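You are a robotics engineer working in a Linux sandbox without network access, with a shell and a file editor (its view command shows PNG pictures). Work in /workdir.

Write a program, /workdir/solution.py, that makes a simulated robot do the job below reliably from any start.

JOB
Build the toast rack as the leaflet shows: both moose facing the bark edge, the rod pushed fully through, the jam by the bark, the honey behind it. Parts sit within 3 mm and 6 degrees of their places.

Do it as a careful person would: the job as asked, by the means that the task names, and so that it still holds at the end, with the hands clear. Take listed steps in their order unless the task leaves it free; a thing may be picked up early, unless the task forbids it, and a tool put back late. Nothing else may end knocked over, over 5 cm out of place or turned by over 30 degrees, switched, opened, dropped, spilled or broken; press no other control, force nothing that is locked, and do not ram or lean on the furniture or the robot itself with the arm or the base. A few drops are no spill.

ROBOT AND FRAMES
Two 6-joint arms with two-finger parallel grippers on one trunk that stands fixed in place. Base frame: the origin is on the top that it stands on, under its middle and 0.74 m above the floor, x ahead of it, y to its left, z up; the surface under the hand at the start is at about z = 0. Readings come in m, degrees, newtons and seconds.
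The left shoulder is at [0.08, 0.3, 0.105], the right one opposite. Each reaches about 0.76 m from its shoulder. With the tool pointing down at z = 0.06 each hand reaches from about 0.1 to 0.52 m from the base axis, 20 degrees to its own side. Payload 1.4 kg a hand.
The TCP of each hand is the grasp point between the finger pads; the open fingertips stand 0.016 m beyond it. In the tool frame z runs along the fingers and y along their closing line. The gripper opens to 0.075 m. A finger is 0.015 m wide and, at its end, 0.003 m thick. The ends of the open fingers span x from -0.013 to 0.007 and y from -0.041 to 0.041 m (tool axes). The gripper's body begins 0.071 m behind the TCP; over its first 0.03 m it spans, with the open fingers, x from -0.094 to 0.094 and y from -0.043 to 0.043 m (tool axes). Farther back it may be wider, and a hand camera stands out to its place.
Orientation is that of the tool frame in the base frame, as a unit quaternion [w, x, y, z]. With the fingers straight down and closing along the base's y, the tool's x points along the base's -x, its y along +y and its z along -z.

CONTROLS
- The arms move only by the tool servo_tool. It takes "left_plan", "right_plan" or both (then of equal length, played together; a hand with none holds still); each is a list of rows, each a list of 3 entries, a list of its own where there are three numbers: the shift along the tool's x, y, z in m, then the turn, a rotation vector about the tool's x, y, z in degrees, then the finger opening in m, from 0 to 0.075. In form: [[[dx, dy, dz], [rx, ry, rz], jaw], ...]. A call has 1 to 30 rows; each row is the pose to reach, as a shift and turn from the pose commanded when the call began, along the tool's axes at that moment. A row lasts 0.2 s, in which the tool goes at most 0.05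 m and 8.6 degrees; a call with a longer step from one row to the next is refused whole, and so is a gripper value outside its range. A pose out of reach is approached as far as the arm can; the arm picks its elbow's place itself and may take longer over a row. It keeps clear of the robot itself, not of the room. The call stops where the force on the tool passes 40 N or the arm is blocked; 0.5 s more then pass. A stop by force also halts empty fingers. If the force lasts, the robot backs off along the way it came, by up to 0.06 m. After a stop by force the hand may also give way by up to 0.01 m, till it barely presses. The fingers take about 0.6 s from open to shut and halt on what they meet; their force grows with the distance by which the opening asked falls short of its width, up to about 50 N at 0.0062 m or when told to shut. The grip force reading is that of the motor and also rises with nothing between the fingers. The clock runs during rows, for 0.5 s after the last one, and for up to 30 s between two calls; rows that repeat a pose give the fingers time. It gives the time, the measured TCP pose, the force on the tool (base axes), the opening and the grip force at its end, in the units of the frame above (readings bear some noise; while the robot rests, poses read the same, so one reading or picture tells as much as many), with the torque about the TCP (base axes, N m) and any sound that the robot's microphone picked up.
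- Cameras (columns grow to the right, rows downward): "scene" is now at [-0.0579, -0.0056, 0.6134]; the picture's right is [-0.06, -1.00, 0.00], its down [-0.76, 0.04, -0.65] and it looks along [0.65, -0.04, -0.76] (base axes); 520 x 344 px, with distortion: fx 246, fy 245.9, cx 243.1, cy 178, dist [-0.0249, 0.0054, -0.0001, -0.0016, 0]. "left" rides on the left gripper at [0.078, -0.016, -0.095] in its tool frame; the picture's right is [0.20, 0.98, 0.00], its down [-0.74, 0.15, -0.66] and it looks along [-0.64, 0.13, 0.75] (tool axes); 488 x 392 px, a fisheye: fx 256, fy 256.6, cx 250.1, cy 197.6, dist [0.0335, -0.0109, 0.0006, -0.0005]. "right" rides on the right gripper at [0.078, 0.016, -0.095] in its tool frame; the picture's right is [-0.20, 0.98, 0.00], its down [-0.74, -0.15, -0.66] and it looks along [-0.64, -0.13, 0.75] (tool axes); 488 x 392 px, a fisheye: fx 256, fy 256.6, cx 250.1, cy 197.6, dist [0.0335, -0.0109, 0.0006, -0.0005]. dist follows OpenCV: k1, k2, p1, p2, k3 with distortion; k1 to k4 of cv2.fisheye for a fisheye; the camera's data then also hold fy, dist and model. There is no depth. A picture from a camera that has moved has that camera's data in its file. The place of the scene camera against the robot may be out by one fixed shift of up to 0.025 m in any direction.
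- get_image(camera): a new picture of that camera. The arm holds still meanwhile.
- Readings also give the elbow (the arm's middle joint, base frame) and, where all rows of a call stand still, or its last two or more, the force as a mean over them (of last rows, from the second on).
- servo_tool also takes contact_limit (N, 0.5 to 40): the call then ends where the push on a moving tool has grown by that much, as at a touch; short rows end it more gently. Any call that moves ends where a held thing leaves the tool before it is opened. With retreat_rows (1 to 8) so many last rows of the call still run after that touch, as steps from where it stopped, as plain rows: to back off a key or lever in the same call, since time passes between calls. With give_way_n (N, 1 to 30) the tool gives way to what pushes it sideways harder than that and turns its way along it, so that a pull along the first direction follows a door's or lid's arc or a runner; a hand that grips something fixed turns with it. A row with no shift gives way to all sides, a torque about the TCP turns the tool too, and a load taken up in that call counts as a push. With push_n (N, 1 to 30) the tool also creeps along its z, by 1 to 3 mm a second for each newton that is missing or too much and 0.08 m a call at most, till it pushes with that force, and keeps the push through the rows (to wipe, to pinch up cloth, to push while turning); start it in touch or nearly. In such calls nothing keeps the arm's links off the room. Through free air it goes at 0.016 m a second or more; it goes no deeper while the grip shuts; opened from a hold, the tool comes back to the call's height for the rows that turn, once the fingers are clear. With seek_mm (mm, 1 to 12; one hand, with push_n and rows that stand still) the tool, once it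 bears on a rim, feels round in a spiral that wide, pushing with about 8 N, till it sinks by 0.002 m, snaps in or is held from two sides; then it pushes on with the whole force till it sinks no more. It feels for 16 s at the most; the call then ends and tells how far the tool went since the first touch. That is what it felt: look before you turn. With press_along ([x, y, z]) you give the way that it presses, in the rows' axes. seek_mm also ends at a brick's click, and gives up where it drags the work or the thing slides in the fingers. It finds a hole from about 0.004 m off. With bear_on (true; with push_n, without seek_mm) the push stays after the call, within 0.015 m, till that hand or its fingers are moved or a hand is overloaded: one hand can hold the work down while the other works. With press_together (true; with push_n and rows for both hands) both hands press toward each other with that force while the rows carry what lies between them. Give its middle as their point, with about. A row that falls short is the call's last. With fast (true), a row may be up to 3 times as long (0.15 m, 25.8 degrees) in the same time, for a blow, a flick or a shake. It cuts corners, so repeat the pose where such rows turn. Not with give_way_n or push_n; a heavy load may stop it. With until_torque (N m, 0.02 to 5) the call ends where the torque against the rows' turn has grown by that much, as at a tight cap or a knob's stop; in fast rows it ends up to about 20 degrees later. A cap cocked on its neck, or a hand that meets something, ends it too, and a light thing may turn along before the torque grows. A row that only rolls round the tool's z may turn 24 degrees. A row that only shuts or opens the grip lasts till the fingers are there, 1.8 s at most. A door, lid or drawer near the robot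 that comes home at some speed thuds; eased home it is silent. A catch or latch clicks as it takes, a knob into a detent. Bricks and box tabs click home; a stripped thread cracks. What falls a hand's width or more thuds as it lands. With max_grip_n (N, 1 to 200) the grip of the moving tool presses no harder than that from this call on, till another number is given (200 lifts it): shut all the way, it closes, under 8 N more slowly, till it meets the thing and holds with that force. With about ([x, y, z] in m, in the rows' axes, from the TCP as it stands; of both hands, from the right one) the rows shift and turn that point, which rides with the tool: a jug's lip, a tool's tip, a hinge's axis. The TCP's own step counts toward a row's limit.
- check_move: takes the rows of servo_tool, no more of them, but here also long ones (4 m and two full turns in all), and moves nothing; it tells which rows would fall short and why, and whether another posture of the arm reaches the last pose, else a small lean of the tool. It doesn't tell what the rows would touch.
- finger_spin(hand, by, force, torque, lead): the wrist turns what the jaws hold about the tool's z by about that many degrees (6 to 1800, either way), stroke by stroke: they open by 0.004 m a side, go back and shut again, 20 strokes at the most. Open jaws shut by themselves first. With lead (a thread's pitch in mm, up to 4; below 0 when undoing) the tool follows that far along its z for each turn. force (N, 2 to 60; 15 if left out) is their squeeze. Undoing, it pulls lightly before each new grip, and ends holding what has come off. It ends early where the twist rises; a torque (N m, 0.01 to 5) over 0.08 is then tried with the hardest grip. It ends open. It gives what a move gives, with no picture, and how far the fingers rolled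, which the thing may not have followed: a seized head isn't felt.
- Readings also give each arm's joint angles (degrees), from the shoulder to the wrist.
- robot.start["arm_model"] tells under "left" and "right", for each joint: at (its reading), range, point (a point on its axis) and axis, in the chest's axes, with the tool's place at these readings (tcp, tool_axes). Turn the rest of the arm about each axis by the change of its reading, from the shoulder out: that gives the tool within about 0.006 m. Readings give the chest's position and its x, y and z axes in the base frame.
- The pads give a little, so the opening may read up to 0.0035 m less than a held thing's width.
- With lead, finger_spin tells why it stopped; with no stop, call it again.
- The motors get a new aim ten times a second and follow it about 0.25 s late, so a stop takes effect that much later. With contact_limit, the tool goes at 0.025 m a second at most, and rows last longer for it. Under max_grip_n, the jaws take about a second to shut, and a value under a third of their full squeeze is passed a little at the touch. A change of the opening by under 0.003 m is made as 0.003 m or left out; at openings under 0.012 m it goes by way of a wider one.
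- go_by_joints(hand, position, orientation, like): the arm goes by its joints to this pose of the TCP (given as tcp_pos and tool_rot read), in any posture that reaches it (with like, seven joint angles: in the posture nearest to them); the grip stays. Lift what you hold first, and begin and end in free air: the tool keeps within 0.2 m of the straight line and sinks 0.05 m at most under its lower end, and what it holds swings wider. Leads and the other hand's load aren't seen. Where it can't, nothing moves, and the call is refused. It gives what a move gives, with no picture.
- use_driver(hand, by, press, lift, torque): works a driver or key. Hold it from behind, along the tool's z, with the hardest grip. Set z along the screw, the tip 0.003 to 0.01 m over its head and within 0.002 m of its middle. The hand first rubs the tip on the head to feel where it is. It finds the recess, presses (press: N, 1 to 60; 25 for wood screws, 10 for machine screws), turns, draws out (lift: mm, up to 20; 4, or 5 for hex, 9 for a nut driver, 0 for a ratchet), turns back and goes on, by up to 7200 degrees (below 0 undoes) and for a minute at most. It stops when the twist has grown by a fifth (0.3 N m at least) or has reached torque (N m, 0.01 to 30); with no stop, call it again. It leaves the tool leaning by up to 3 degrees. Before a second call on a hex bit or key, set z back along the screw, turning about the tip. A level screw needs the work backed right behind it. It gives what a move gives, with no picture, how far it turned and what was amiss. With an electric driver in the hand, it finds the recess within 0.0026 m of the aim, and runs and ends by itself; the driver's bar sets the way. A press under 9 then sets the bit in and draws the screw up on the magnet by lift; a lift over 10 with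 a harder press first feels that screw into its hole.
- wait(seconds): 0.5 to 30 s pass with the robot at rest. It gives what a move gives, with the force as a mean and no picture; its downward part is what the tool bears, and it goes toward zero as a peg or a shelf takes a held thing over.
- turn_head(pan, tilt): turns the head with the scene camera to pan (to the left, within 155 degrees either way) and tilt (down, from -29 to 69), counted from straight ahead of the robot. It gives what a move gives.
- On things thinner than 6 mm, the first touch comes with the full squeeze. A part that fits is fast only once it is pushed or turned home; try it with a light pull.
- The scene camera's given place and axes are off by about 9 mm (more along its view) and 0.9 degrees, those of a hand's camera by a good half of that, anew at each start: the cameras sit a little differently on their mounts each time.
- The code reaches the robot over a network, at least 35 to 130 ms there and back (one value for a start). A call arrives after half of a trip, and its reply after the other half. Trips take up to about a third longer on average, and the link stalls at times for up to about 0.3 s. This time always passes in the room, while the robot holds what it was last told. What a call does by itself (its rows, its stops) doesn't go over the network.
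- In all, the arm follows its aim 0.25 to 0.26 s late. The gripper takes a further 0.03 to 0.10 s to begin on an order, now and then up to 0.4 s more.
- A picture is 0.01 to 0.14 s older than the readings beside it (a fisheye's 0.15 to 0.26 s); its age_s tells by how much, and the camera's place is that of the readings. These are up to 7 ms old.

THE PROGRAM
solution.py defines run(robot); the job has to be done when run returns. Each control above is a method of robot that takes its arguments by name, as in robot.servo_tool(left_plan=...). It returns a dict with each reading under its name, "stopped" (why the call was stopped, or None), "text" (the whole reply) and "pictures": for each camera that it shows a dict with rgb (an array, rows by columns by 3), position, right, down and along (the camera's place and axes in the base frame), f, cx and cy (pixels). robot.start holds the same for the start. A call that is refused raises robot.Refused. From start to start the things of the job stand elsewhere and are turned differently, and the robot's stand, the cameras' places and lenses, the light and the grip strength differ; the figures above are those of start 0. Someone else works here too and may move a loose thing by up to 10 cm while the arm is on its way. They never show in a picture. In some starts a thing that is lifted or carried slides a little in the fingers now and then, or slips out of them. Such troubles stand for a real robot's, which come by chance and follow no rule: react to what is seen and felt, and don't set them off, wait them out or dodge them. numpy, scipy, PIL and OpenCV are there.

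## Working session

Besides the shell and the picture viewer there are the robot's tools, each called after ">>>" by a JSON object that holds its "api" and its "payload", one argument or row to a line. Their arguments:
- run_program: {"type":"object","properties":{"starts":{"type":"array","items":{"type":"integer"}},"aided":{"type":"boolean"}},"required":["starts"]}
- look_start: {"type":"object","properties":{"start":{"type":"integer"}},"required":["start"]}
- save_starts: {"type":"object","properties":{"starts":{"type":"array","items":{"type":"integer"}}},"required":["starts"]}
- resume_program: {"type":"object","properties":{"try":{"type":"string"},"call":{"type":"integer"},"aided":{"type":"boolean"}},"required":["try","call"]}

Start 0 reads:
time: 0.0
left_tcp_pos: [0.3988, 0.2981, 0.1261]
left_tool_rot: [0.001, -0.002, 1.0, -0.001]
left_ft_force: [-0.9, -0.3, -0.4]
left_torque: [-0.01, 0.01, -0.04]
left_finger_gap: 0.0751
left_finger_force: 0.0
left_joint angles: [0.2, 24.8, 0.0, 73.9, 81.1, 89.9, 0.4]
left_elbow: [0.1909, 0.2992, 0.345]
right_tcp_pos: [0.3975, -0.2982, 0.1311]
right_tool_rot: [-0.001, 0.002, 1.0, 0.001]
right_ft_force: [-1.0, 0.5, -0.2]
right_torque: [0.01, 0.02, -0.02]
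right_finger_gap: 0.0751
right_finger_force: 0.0
right_joint angles: [0.2, 24.9, 0.0, 72.8, 82.4, 89.9, 0.4]
right_elbow: [0.1911, -0.3, 0.3449]
chest position: [0.0002, -0.0002, 0.1049]
chest axes: [[1.0, 0.0, 0.0], [0.0, 1.0, 0.0], [0.0, 0.0, 1.0]]
head pan, tilt: [-3.2, 49.3]
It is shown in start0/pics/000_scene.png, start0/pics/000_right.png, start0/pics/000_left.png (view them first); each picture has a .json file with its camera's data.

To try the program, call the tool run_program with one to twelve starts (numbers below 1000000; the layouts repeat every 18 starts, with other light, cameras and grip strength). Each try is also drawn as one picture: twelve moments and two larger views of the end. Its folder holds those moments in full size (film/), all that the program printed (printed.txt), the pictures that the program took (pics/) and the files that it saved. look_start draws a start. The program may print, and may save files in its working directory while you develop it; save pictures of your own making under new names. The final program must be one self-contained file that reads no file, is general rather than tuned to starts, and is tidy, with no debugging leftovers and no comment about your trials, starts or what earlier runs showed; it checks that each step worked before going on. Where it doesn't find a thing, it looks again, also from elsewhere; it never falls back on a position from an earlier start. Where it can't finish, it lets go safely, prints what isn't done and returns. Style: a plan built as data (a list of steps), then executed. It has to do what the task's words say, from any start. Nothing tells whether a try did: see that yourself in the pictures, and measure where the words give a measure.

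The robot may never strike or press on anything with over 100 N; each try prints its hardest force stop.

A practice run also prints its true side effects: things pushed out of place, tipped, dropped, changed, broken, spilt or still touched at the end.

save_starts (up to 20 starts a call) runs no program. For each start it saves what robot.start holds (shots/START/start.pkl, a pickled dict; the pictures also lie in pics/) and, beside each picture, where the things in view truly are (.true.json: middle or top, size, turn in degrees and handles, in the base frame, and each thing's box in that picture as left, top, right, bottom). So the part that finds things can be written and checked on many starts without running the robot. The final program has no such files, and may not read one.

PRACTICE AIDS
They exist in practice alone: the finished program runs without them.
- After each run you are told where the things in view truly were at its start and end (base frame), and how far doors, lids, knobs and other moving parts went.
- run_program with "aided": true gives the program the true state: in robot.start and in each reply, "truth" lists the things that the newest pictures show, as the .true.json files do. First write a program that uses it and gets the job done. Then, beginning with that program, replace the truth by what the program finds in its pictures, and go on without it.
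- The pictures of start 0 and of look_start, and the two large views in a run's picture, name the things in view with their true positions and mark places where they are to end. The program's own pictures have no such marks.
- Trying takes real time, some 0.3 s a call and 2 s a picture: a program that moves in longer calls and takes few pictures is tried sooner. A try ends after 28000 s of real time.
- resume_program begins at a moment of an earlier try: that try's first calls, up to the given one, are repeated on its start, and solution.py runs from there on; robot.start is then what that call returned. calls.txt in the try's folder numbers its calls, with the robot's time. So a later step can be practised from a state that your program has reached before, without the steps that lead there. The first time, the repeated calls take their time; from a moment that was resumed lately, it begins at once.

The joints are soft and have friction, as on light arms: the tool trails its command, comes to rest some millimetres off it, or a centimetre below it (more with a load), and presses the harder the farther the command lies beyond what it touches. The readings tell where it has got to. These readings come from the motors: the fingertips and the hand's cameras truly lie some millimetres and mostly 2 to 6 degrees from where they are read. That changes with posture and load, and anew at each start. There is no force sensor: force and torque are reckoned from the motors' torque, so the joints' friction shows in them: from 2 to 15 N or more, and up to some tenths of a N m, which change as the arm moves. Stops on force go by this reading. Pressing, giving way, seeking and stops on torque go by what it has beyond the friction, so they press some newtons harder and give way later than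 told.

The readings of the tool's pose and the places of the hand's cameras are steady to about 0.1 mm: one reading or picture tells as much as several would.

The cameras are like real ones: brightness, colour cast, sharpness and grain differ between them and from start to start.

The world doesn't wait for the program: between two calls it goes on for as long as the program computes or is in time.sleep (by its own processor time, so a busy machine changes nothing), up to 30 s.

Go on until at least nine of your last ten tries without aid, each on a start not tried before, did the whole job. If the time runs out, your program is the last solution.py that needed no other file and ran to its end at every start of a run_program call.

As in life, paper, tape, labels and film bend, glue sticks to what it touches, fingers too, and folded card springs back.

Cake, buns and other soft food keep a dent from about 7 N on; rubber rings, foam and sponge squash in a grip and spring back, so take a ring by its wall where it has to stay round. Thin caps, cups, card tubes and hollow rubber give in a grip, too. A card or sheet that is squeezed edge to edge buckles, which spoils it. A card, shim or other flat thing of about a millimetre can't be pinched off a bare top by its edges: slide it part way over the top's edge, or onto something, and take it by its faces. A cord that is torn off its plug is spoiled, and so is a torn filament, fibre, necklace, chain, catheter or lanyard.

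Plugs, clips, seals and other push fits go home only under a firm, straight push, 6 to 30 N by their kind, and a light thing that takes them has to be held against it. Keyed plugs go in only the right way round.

```bash
cd /workdir; ls -laR . | head -60; nproc; free -g; python3 -c "import cv2, scipy, numpy; print(cv2.__version__, scipy.__version__, numpy.__version__)"; pip list 2>/dev/null
```

```text
.:
total 16
drwxr-xr-x  4 agent agent 4096 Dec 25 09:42 .
drwxr-xr-x 22 root  root  4096 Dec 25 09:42 ..
drwxr-xr-x  2 agent agent 4096 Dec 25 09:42 pics
drwxr-xr-x  3 agent agent 4096 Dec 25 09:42 start0

./pics:
total 8
drwxr-xr-x 2 agent agent 4096 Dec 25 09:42 .
drwxr-xr-x 4 agent agent 4096 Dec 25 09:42 ..

./start0:
total 12
drwxr-xr-x 3 agent agent 4096 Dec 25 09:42 .
drwxr-xr-x 4 agent agent 4096 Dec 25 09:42 ..
drwxr-xr-x 2 agent agent 4096 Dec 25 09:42 pics

./start0/pics:
total 880
drwxr-xr-x 2 agent agent   4096 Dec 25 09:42 .
drwxr-xr-x 3 agent agent   4096 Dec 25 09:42 ..
-rw-r--r-- 1 agent agent    271 Jan  1  1970 000_left.json
-rw-r--r-- 1 agent agent 302311 Jan  1  1970 000_left.png
-rw-r--r-- 1 agent agent    274 Jan  1  1970 000_right.json
-rw-r--r-- 1 agent agent 263138 Jan  1  1970 000_right.png
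-rw-r--r-- 1 agent agent    279 Jan  1  1970 000_scene.json
-rw-r--r-- 1 agent agent 310446 Jan  1  1970 000_scene.png
2
               total        used        free      shared  buff/cache   available
Mem:               3           0           3           0           0           3
Swap:              0           0           0
4.12.0 1.16.1 2.3.5
```

View /workdir/start0/pics/000_scene.png

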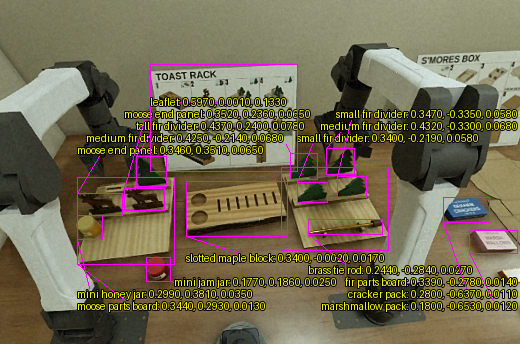

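View /workdir/start0/pics/000_right.png

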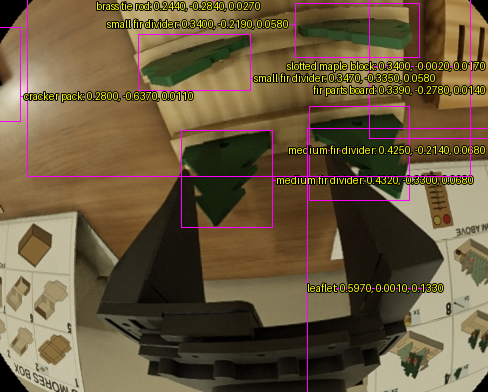

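View /workdir/start0/pics/000_left.png

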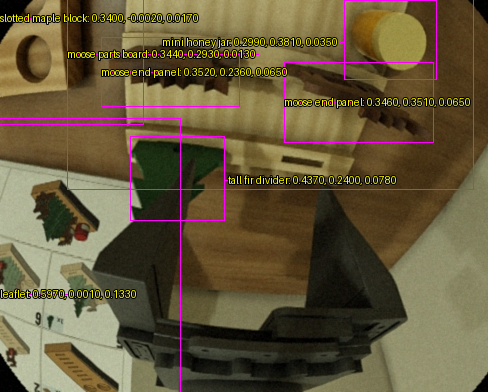

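>>> {"api": "save_starts", "payload": {
  "starts": [0,1,2,3,4,5,6,7,8,9,10,11,12,13,14,15,16,17]
}}

```text
shots/0: start.pkl, pics/000_scene.true.json, pics/000_right.true.json, pics/000_left.true.json
shots/1: start.pkl, pics/000_scene.true.json, pics/000_right.true.json, pics/000_left.true.json
shots/2: start.pkl, pics/000_scene.true.json, pics/000_right.true.json, pics/000_left.true.json
shots/3: start.pkl, pics/000_scene.true.json, pics/000_right.true.json, pics/000_left.true.json
shots/4: start.pkl, pics/000_scene.true.json, pics/000_right.true.json, pics/000_left.true.json
shots/5: start.pkl, pics/000_scene.true.json, pics/000_right.true.json, pics/000_left.true.json
shots/6: start.pkl, pics/000_scene.true.json, pics/000_right.true.json, pics/000_left.true.json
shots/7: start.pkl, pics/000_scene.true.json, pics/000_right.true.json, pics/000_left.true.json
shots/8: start.pkl, pics/000_scene.true.json, pics/000_right.true.json, pics/000_left.true.json
shots/9: start.pkl, pics/000_scene.true.json, pics/000_right.true.json, pics/000_left.true.json
shots/10: start.pkl, pics/000_scene.true.json, pics/000_right.true.json, pics/000_left.true.json
shots/11: start.pkl, pics/000_scene.true.json, pics/000_right.true.json, pics/000_left.true.json
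shots/12: start.pkl, pics/000_scene.true.json, pics/000_right.true.json, pics/000_left.true.json
shots/13: start.pkl, pics/000_scene.true.json, pics/000_right.true.json, pics/000_left.true.json
shots/14: start.pkl, pics/000_scene.true.json, pics/000_right.true.json, pics/000_left.true.json
shots/15: start.pkl, pics/000_scene.true.json, pics/000_right.true.json, pics/000_left.true.json
shots/16: start.pkl, pics/000_scene.true.json, pics/000_right.true.json, pics/000_left.true.json
shots/17: start.pkl, pics/000_scene.true.json, pics/000_right.true.json, pics/000_left.true.json
```

```bash
cd /workdir; cat start0/pics/*.json; ls -R shots | head -40; cat shots/0/pics/*scene*.true.json
```

```text
{"position": [0.32, 0.2819, 0.2218], "right": [-0.206, 0.9786, -0.0016], "down": [0.7366, 0.1562, 0.658], "along": [0.6442, 0.1344, -0.753], "f": 256.0, "cx": 250.1, "cy": 197.6, "fy": 256.6, "dist": [0.0335, -0.0109, 0.0006, -0.0005], "model": "fisheye", "age_s": 0.243}{"position": [0.3198, -0.2812, 0.226], "right": [0.2077, 0.9782, 0.0015], "down": [0.7388, -0.1579, 0.655], "along": [0.6411, -0.135, -0.7556], "f": 256.0, "cx": 250.1, "cy": 197.6, "fy": 256.6, "dist": [0.0335, -0.0109, 0.0006, -0.0005], "model": "fisheye", "age_s": 0.238}{"position": [-0.0579, -0.0056, 0.6134], "right": [-0.0552, -0.9985, 0.0], "down": [-0.757, 0.0419, -0.6521], "along": [0.6511, -0.036, -0.7581], "f": 246.0, "cx": 243.1, "cy": 178.0, "fy": 245.9, "dist": [-0.0249, 0.0054, -0.0001, -0.0016, 0], "model": "radial", "age_s": 0.026}shots:
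0
1
10
11
12
13
14
15
16
17
2
3
4
5
6
7
8
9

shots/0:
pics
start.pkl

shots/0/pics:
000_left.json
000_left.png
000_left.true.json
000_right.json
000_right.png
000_right.true.json
000_scene.json
000_scene.png
000_scene.true.json

shots/1:
pics
start.pkl

shots/1/pics:
{"time_s": 0.0, "things": [{"name": "slotted maple block", "centre": [0.34, -0.002, 0.017], "size": [0.265, 0.122, 0.034], "yaw": -85.0, "tilt": 0, "foot_top_z": [0.0, 0.034], "box": [186, 181, 287, 236]}, {"name": "moose end panel", "centre": [0.346, 0.351, 0.065], "size": [0.08, 0.006, 0.104], "yaw": -87.0, "tilt": 0, "foot_top_z": [0.013, 0.116], "box": [77, 193, 122, 215]}, {"name": "small fir divider", "centre": [0.34, -0.219, 0.058], "size": [0.08, 0.006, 0.092], "yaw": -86.0, "tilt": 0, "foot_top_z": [0.013, 0.104], "box": [297, 182, 327, 202]}, {"name": "medium fir divider", "centre": [0.425, -0.214, 0.068], "size": [0.08, 0.006, 0.112], "yaw": -86.0, "tilt": 0, "foot_top_z": [0.013, 0.124], "box": [290, 153, 317, 179]}, {"name": "tall fir divider", "centre": [0.437, 0.24, 0.078], "size": [0.08, 0.006, 0.132], "yaw": -87.0, "tilt": 0, "foot_top_z": [0.013, 0.144], "box": [136, 156, 166, 186]}, {"name": "medium fir divider", "centre": [0.432, -0.33, 0.068], "size": [0.08, 0.006, 0.112], "yaw": -86.0, "tilt": 0, "foot_top_z": [0.013, 0.124], "box": [326, 148, 354, 174]}, {"name": "small fir divider", "centre": [0.347, -0.335, 0.058], "size": [0.08, 0.006, 0.092], "yaw": -86.0, "tilt": 0, "foot_top_z": [0.013, 0.104], "box": [337, 176, 366, 197]}, {"name": "moose end panel", "centre": [0.352, 0.236, 0.065], "size": [0.08, 0.006, 0.104], "yaw": -87.0, "tilt": 0, "foot_top_z": [0.013, 0.116], "box": [124, 188, 164, 210]}, {"name": "brass tie rod", "centre": [0.244, -0.284, 0.027], "size": [0.194, 0.019, 0.019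], "yaw": -86.0, "tilt": 11, "foot_top_z": [0.016, 0.038], "box": [308, 219, 382, 234]}, {"name": "mini jam jar", "centre": [0.177, 0.186, 0.025], "size": [0.043, 0.043, 0.049], "yaw": -101.0, "tilt": 0, "foot_top_z": [0.0, 0.049], "box": [146, 257, 170, 281]}, {"name": "mini honey jar", "centre": [0.299, 0.381, 0.035], "size": [0.043, 0.043, 0.049], "yaw": -130.0, "tilt": 0, "foot_top_z": [0.01, 0.059], "box": [77, 215, 102, 239]}, {"name": "moose parts board", "centre": [0.344, 0.293, 0.013], "size": [0.23, 0.25, 0.026], "yaw": -87.0, "tilt": 0, "foot_top_z": [0.0, 0.026], "box": [77, 177, 174, 264]}, {"name": "fir parts board", "centre": [0.339, -0.278, 0.014], "size": [0.23, 0.25, 0.028], "yaw": -86.0, "tilt": 0, "foot_top_z": [0.0, 0.028], "box": [281, 167, 388, 250]}, {"name": "leaflet", "centre": [0.597, 0.001, 0.133], "size": [0.42, 0.193, 0.265], "yaw": -91.0, "tilt": 0, "foot_top_z": [0.0, 0.265], "box": [150, 64, 297, 171]}, {"name": "cracker pack", "centre": [0.28, -0.637, 0.011], "size": [0.105, 0.055, 0.022], "yaw": -88.0, "tilt": 0, "foot_top_z": [0.0, 0.022], "box": [443, 197, 489, 222]}, {"name": "marshmallow pack", "centre": [0.18, -0.653, 0.012], "size": [0.075, 0.052, 0.024], "yaw": -94.0, "tilt": 0, "foot_top_z": [0.0, 0.024], "box": [469, 230, 517, 253]}]}
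```

```bash
cd /workdir; mkdir -p v; cat > up.py <<'E'
import sys,cv2
def up(src,dst,s=3,box=None):
    im=cv2.imread(src)
    if box: im=im[box[1]:box[3],box[0]:box[2]]
    cv2.imwrite(dst,cv2.resize(im,None,fx=s,fy=s,interpolation=cv2.INTER_CUBIC))
if __name__=="__main__":
    up(sys.argv[1],sys.argv[2],float(sys.argv[3]),[int(x) for x in sys.argv[4:8]] or None)
E
python3 up.py shots/0/pics/000_scene.png v/a.png 3; python3 up.py shots/0/pics/000_scene.png v/b.png 8 140 55 310 185
python3 - <<'E'
import pickle
s=pickle.load(open('shots/0/start.pkl','rb'))
for k,v in s.items():
    if k=='pictures':
        for c,p in v.items(): print(c,{a:(b if a!='rgb' else b.shape) for a,b in p.items()})
    else: print(k,':',v)
E
```

```text
stopped : None
text : time: 0.0
left_tcp_pos: [0.3988, 0.2981, 0.1261]
left_tool_rot: [0.001, -0.002, 1.0, -0.001]
left_ft_force: [-0.9, -0.3, -0.4]
left_torque: [-0.01, 0.01, -0.04]
left_finger_gap: 0.0751
left_finger_force: 0.0
left_joint angles: [0.2, 24.8, 0.0, 73.9, 81.1, 89.9, 0.4]
left_elbow: [0.1909, 0.2992, 0.345]
right_tcp_pos: [0.3975, -0.2982, 0.1311]
right_tool_rot: [-0.001, 0.002, 1.0, 0.001]
right_ft_force: [-1.0, 0.5, -0.2]
right_torque: [0.01, 0.02, -0.02]
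right_finger_gap: 0.0751
right_finger_force: 0.0
right_joint angles: [0.2, 24.9, 0.0, 72.8, 82.4, 89.9, 0.4]
right_elbow: [0.1911, -0.3, 0.3449]
chest position: [0.0002, -0.0002, 0.1049]
chest axes: [[1.0, 0.0, 0.0], [0.0, 1.0, 0.0], [0.0, 0.0, 1.0]]
head pan, tilt: [-3.2, 49.3]
time : 0.0
left_tcp_pos : [0.3988, 0.2981, 0.1261]
left_tool_rot : [0.001, -0.002, 1.0, -0.001]
left_ft_force : [-0.9, -0.3, -0.4]
left_torque : [-0.01, 0.01, -0.04]
left_finger_gap : 0.0751
left_finger_force : 0.0
left_joint angles : [0.2, 24.8, 0.0, 73.9, 81.1, 89.9, 0.4]
left_elbow : [0.1909, 0.2992, 0.345]
right_tcp_pos : [0.3975, -0.2982, 0.1311]
right_tool_rot : [-0.001, 0.002, 1.0, 0.001]
right_ft_force : [-1.0, 0.5, -0.2]
right_torque : [0.01, 0.02, -0.02]
right_finger_gap : 0.0751
right_finger_force : 0.0
right_joint angles : [0.2, 24.9, 0.0, 72.8, 82.4, 89.9, 0.4]
right_elbow : [0.1911, -0.3, 0.3449]
chest position : [0.0002, -0.0002, 0.1049]
chest axes : [[1.0, 0.0, 0.0], [0.0, 1.0, 0.0], [0.0, 0.0, 1.0]]
head pan, tilt : [-3.2, 49.3]
scene {'position': array([-0.0579, -0.0056,  0.6134]), 'right': array([-0.0552, -0.9985,  0.    ]), 'down': array([-0.757 ,  0.0419, -0.6521]), 'along': array([ 0.6511, -0.036 , -0.7581]), 'f': 246.0, 'cx': 243.1, 'cy': 178.0, 'fy': 245.9, 'dist': array([-0.0249,  0.0054, -0.0001, -0.0016,  0.    ]), 'model': 'radial', 'age_s': 0.026, 'rgb': (344, 520, 3)}
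right {'position': array([ 0.3198, -0.2812,  0.226 ]), 'right': array([0.2077, 0.9782, 0.0015]), 'down': array([ 0.7388, -0.1579,  0.655 ]), 'along': array([ 0.6411, -0.135 , -0.7556]), 'f': 256.0, 'cx': 250.1, 'cy': 197.6, 'fy': 256.6, 'dist': array([ 0.0335, -0.0109,  0.0006, -0.0005]), 'model': 'fisheye', 'age_s': 0.238, 'rgb': (392, 488, 3)}
left {'position': array([0.32  , 0.2819, 0.2218]), 'right': array([-0.206 ,  0.9786, -0.0016]), 'down': array([0.7366, 0.1562, 0.658 ]), 'along': array([ 0.6442,  0.1344, -0.753 ]), 'f': 256.0, 'cx': 250.1, 'cy': 197.6, 'fy': 256.6, 'dist': array([ 0.0335, -0.0109,  0.0006, -0.0005]), 'model': 'fisheye', 'age_s': 0.243, 'rgb': (392, 488, 3)}
arm_model : {'left': {'at': [0.21, 24.85, 0.0, 73.95, 81.09, 89.93, 0.41], 'range': [[-148.0, 173.0], [-88.0, 118.0], [0.0, 0.0], [2.0, 175.0], [-88.0, 88.0], [2.0, 178.0], [-118.0, 118.0]], 'point': [[0.06, 0.3, -0.0409], [0.08, 0.2999, 0.0], [0.08, 0.2999, 0.0], [0.1909, 0.2995, 0.2396], [0.4422, 0.2986, 0.2614], [0.4819, 0.2985, 0.1875], [0.4424, 0.2986, 0.1521]], 'axis': [[0.0, 0.0, -1.0], [0.0037, 1.0, 0.0], [0.0, 0.0, 0.0], [0.0037, 1.0, 0.0], [0.0037, 1.0, 0.0], [1.0, -0.0037, 0.002], [-0.002, 0.0013, 1.0]], 'slides': [False, False, False, False, False, False, False], 'tcp': [0.3987, 0.2982, 0.021], 'tool_axes': [[-1.0, -0.0035, -0.0019], [-0.0035, 1.0, -0.0013], [0.002, -0.0013, -1.0]]}, 'right': {'at': [0.18, 24.87, 0.0, 72.82, 82.41, 89.88, 0.44], 'range': [[-148.0, 173.0], [-88.0, 118.0], [0.0, 0.0], [2.0, 175.0], [-88.0, 88.0], [2.0, 178.0], [-118.0, 118.0]], 'point': [[0.06, -0.3, -0.0409], [0.08, -0.2999, 0.0], [0.08, -0.2999, 0.0], [0.191, -0.2996, 0.2396], [0.4418, -0.2988, 0.2662], [0.4812, -0.2987, 0.1921], [0.4416, -0.2987, 0.1569]], 'axis': [[0.0, 0.0, 1.0], [-0.0032, 1.0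, 0.0], [0.0, 0.0, 0.0], [-0.0032, 1.0, 0.0], [-0.0032, 1.0, 0.0], [-1.0, -0.0032, 0.0018], [-0.0018, 0.0021, -1.0]], 'slides': [False, False, False, False, False, False, False], 'tcp': [0.3974, -0.2982, 0.026], 'tool_axes': [[-1.0, 0.0045, 0.0019], [0.0045, 1.0, 0.0021], [-0.0018, 0.0021, -1.0]]}}
```

View /workdir/v/a.png

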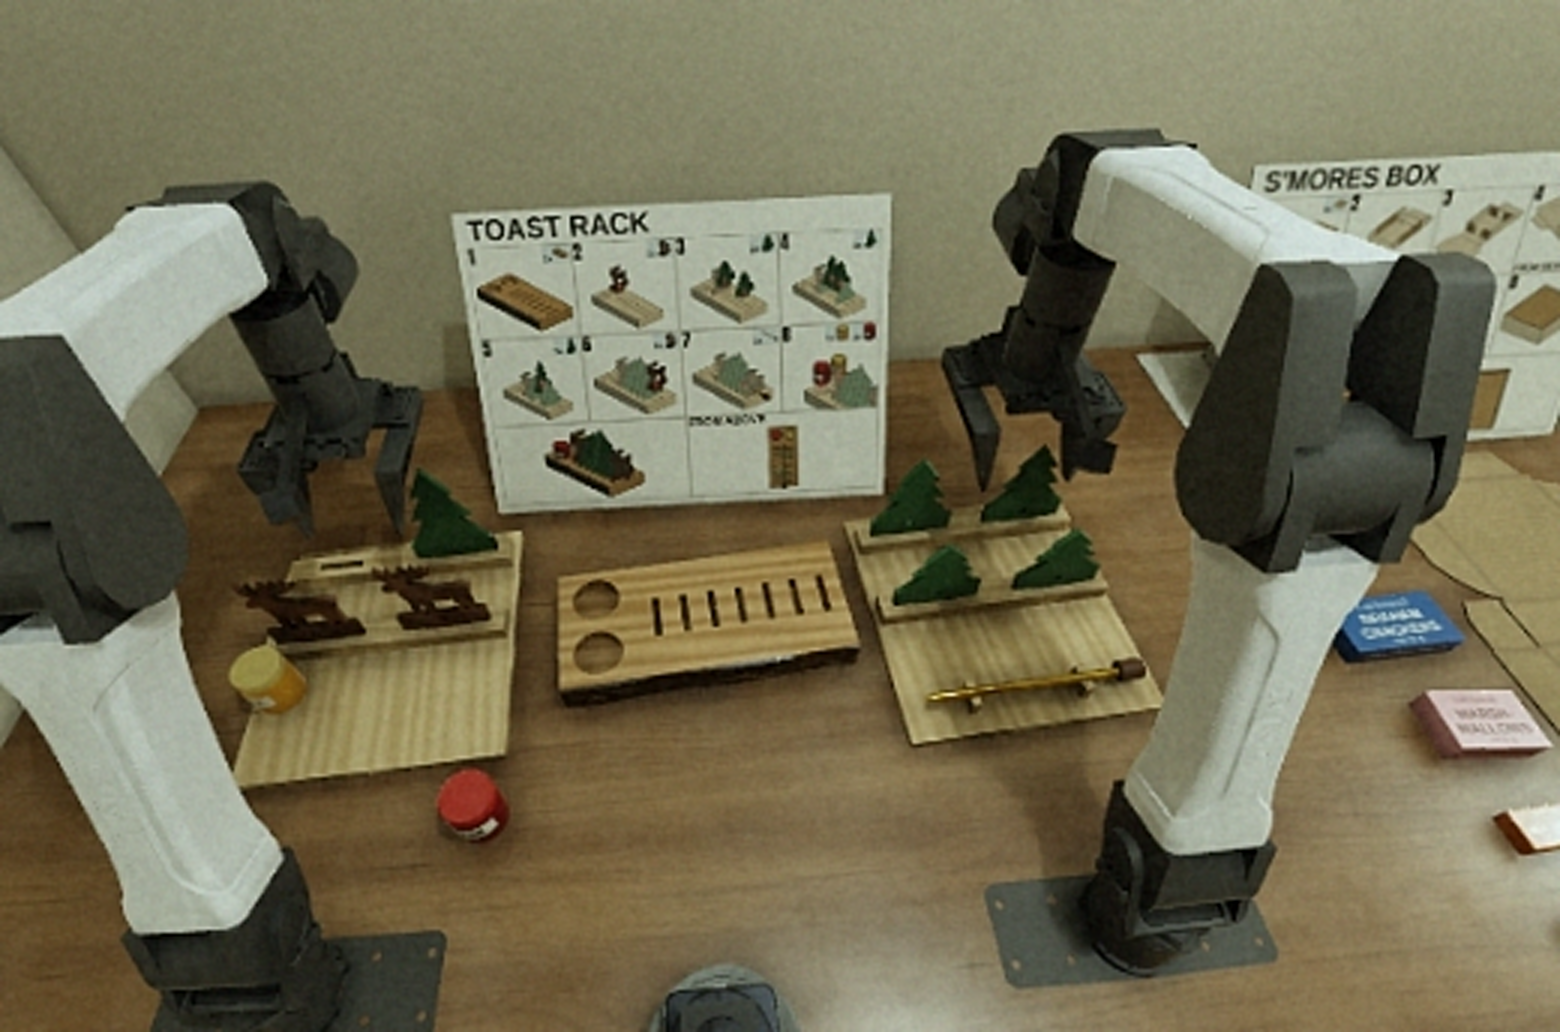

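View /workdir/v/b.png

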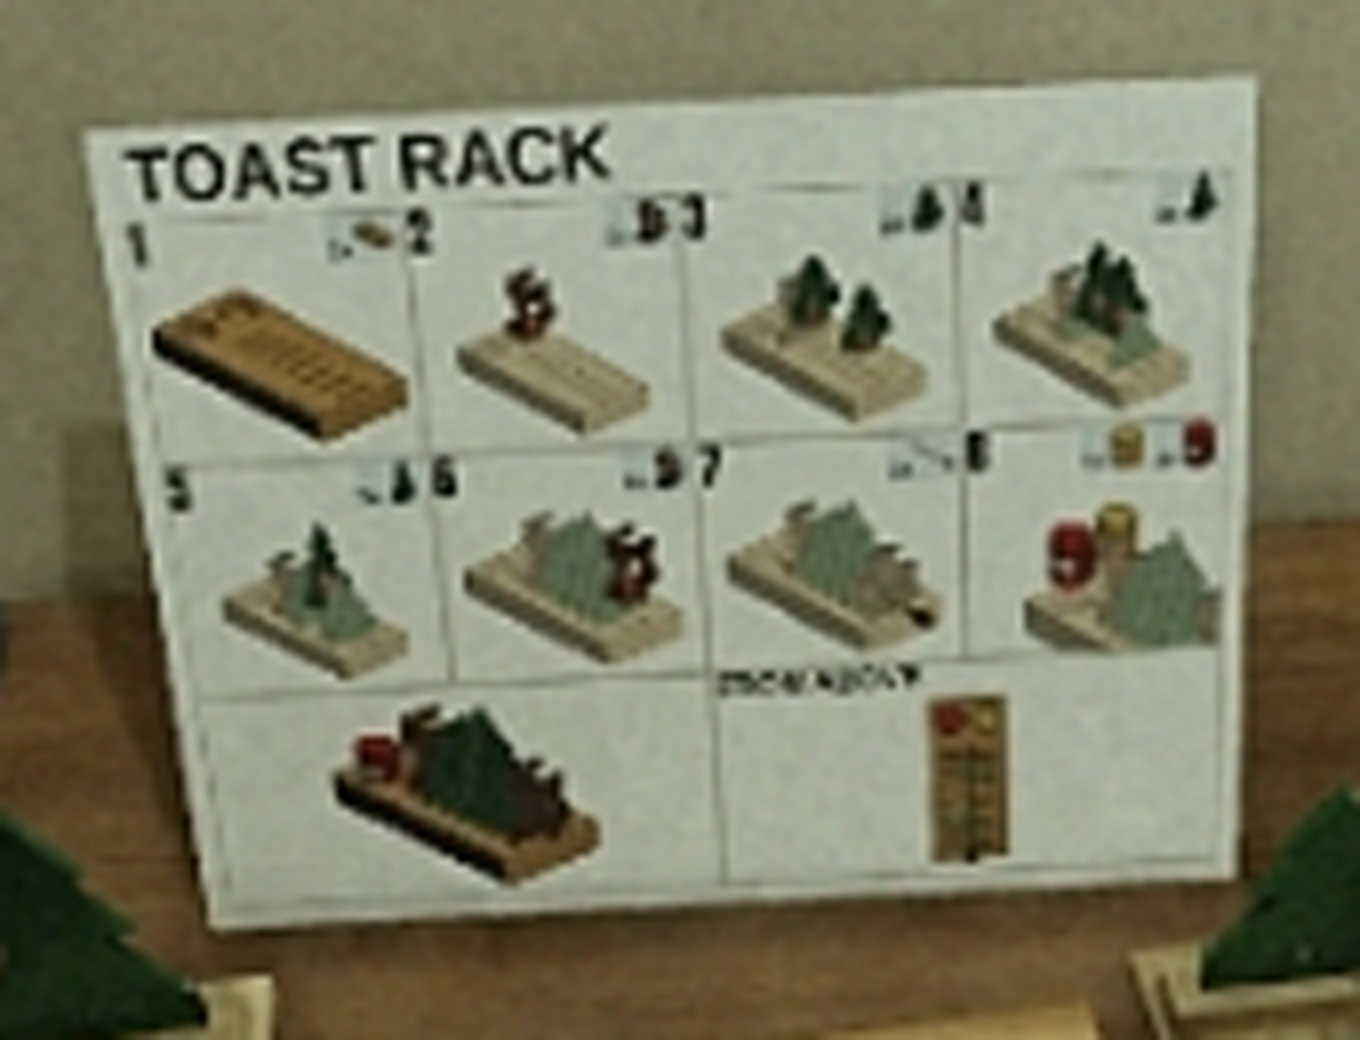

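```bash
cd /workdir; python3 - <<'E'
import cv2,numpy as np,json
for part in range(2):
    ims=[]
    for i in range(part*9,part*9+9):
        im=cv2.imread(f'shots/{i}/pics/000_scene.png')
        print(im.shape)
        im=cv2.resize(im,(624,413),interpolation=cv2.INTER_CUBIC)
        cv2.putText(im,str(i),(5,25),0,0.8,(0,255,255),2)
        ims.append(im)
    cv2.imwrite(f'v/m{part}.png',np.vstack([np.hstack(ims[r*3:r*3+3]) for r in range(3)]))
for i in range(18):
    t=json.load(open(f'shots/{i}/pics/000_scene.true.json'))
    print('---',i)
    for th in t['things']:
        print('  ',th['name'][:20].ljust(20),th['centre'],th['size'],th['yaw'],th['tilt'], {k:v for k,v in th.items() if k not in('name','centre','size','yaw','tilt','box','foot_top_z')} or '')
E
```

```text
(344, 520, 3)
(344, 520, 3)
(344, 520, 3)
(344, 520, 3)
(344, 520, 3)
(344, 520, 3)
(344, 520, 3)
(344, 520, 3)
(344, 520, 3)
(344, 520, 3)
(344, 520, 3)
(344, 520, 3)
(344, 520, 3)
(344, 520, 3)
(344, 520, 3)
(344, 520, 3)
(344, 520, 3)
(344, 520, 3)
--- 0
   slotted maple block  [0.34, -0.002, 0.017] [0.265, 0.122, 0.034] -85.0 0 
   moose end panel      [0.346, 0.351, 0.065] [0.08, 0.006, 0.104] -87.0 0 
   small fir divider    [0.34, -0.219, 0.058] [0.08, 0.006, 0.092] -86.0 0 
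   medium fir divider   [0.425, -0.214, 0.068] [0.08, 0.006, 0.112] -86.0 0 
   tall fir divider     [0.437, 0.24, 0.078] [0.08, 0.006, 0.132] -87.0 0 
   medium fir divider   [0.432, -0.33, 0.068] [0.08, 0.006, 0.112] -86.0 0 
   small fir divider    [0.347, -0.335, 0.058] [0.08, 0.006, 0.092] -86.0 0 
   moose end panel      [0.352, 0.236, 0.065] [0.08, 0.006, 0.104] -87.0 0 
   brass tie rod        [0.244, -0.284, 0.027] [0.194, 0.019, 0.019] -86.0 11 
   mini jam jar         [0.177, 0.186, 0.025] [0.043, 0.043, 0.049] -101.0 0 
   mini honey jar       [0.299, 0.381, 0.035] [0.043, 0.043, 0.049] -130.0 0 
   moose parts board    [0.344, 0.293, 0.013] [0.23, 0.25, 0.026] -87.0 0 
   fir parts board      [0.339, -0.278, 0.014] [0.23, 0.25, 0.028] -86.0 0 
   leaflet              [0.597, 0.001, 0.133] [0.42, 0.193, 0.265] -91.0 0 
   cracker pack         [0.28, -0.637, 0.011] [0.105, 0.055, 0.022] -88.0 0 
   marshmallow pack     [0.18, -0.653, 0.012] [0.075, 0.052, 0.024] -94.0 0 
--- 1
   slotted maple block  [0.275, 0.168, 0.017] [0.265, 0.122, 0.034] -97.0 0 
   moose end panel      [0.29, 0.498, 0.065] [0.08, 0.006, 0.104] -90.0 0 
   small fir divider    [0.271, -0.069, 0.058] [0.08, 0.006, 0.092] -96.0 0 
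   medium fir divider   [0.356, -0.078, 0.068] [0.08, 0.006, 0.112] -96.0 0 
   tall fir divider     [0.375, 0.382, 0.078] [0.08, 0.006, 0.132] -90.0 0 
   medium fir divider   [0.344, -0.193, 0.068] [0.08, 0.006, 0.112] -96.0 0 
   small fir divider    [0.259, -0.184, 0.058] [0.08, 0.006, 0.092] -96.0 0 
   moose end panel      [0.29, 0.382, 0.065] [0.08, 0.006, 0.104] -90.0 0 
   brass tie rod        [0.166, -0.116, 0.027] [0.194, 0.019, 0.019] -96.0 11 
   mini jam jar         [0.222, 0.419, 0.035] [0.043, 0.043, 0.049] 60.0 0 
   mini honey jar       [0.434, 0.419, 0.029] [0.043, 0.043, 0.049] -171.0 16 
   moose parts board    [0.285, 0.44, 0.013] [0.23, 0.25, 0.026] -90.0 0 
   fir parts board      [0.26, -0.126, 0.014] [0.23, 0.25, 0.028] -96.0 0 
   cracker pack         [0.23, -0.487, 0.011] [0.105, 0.055, 0.022] -88.0 0 Traceback (most recent call last):
  File "<stdin>", line 15, in <module>
KeyError: 'size'
```

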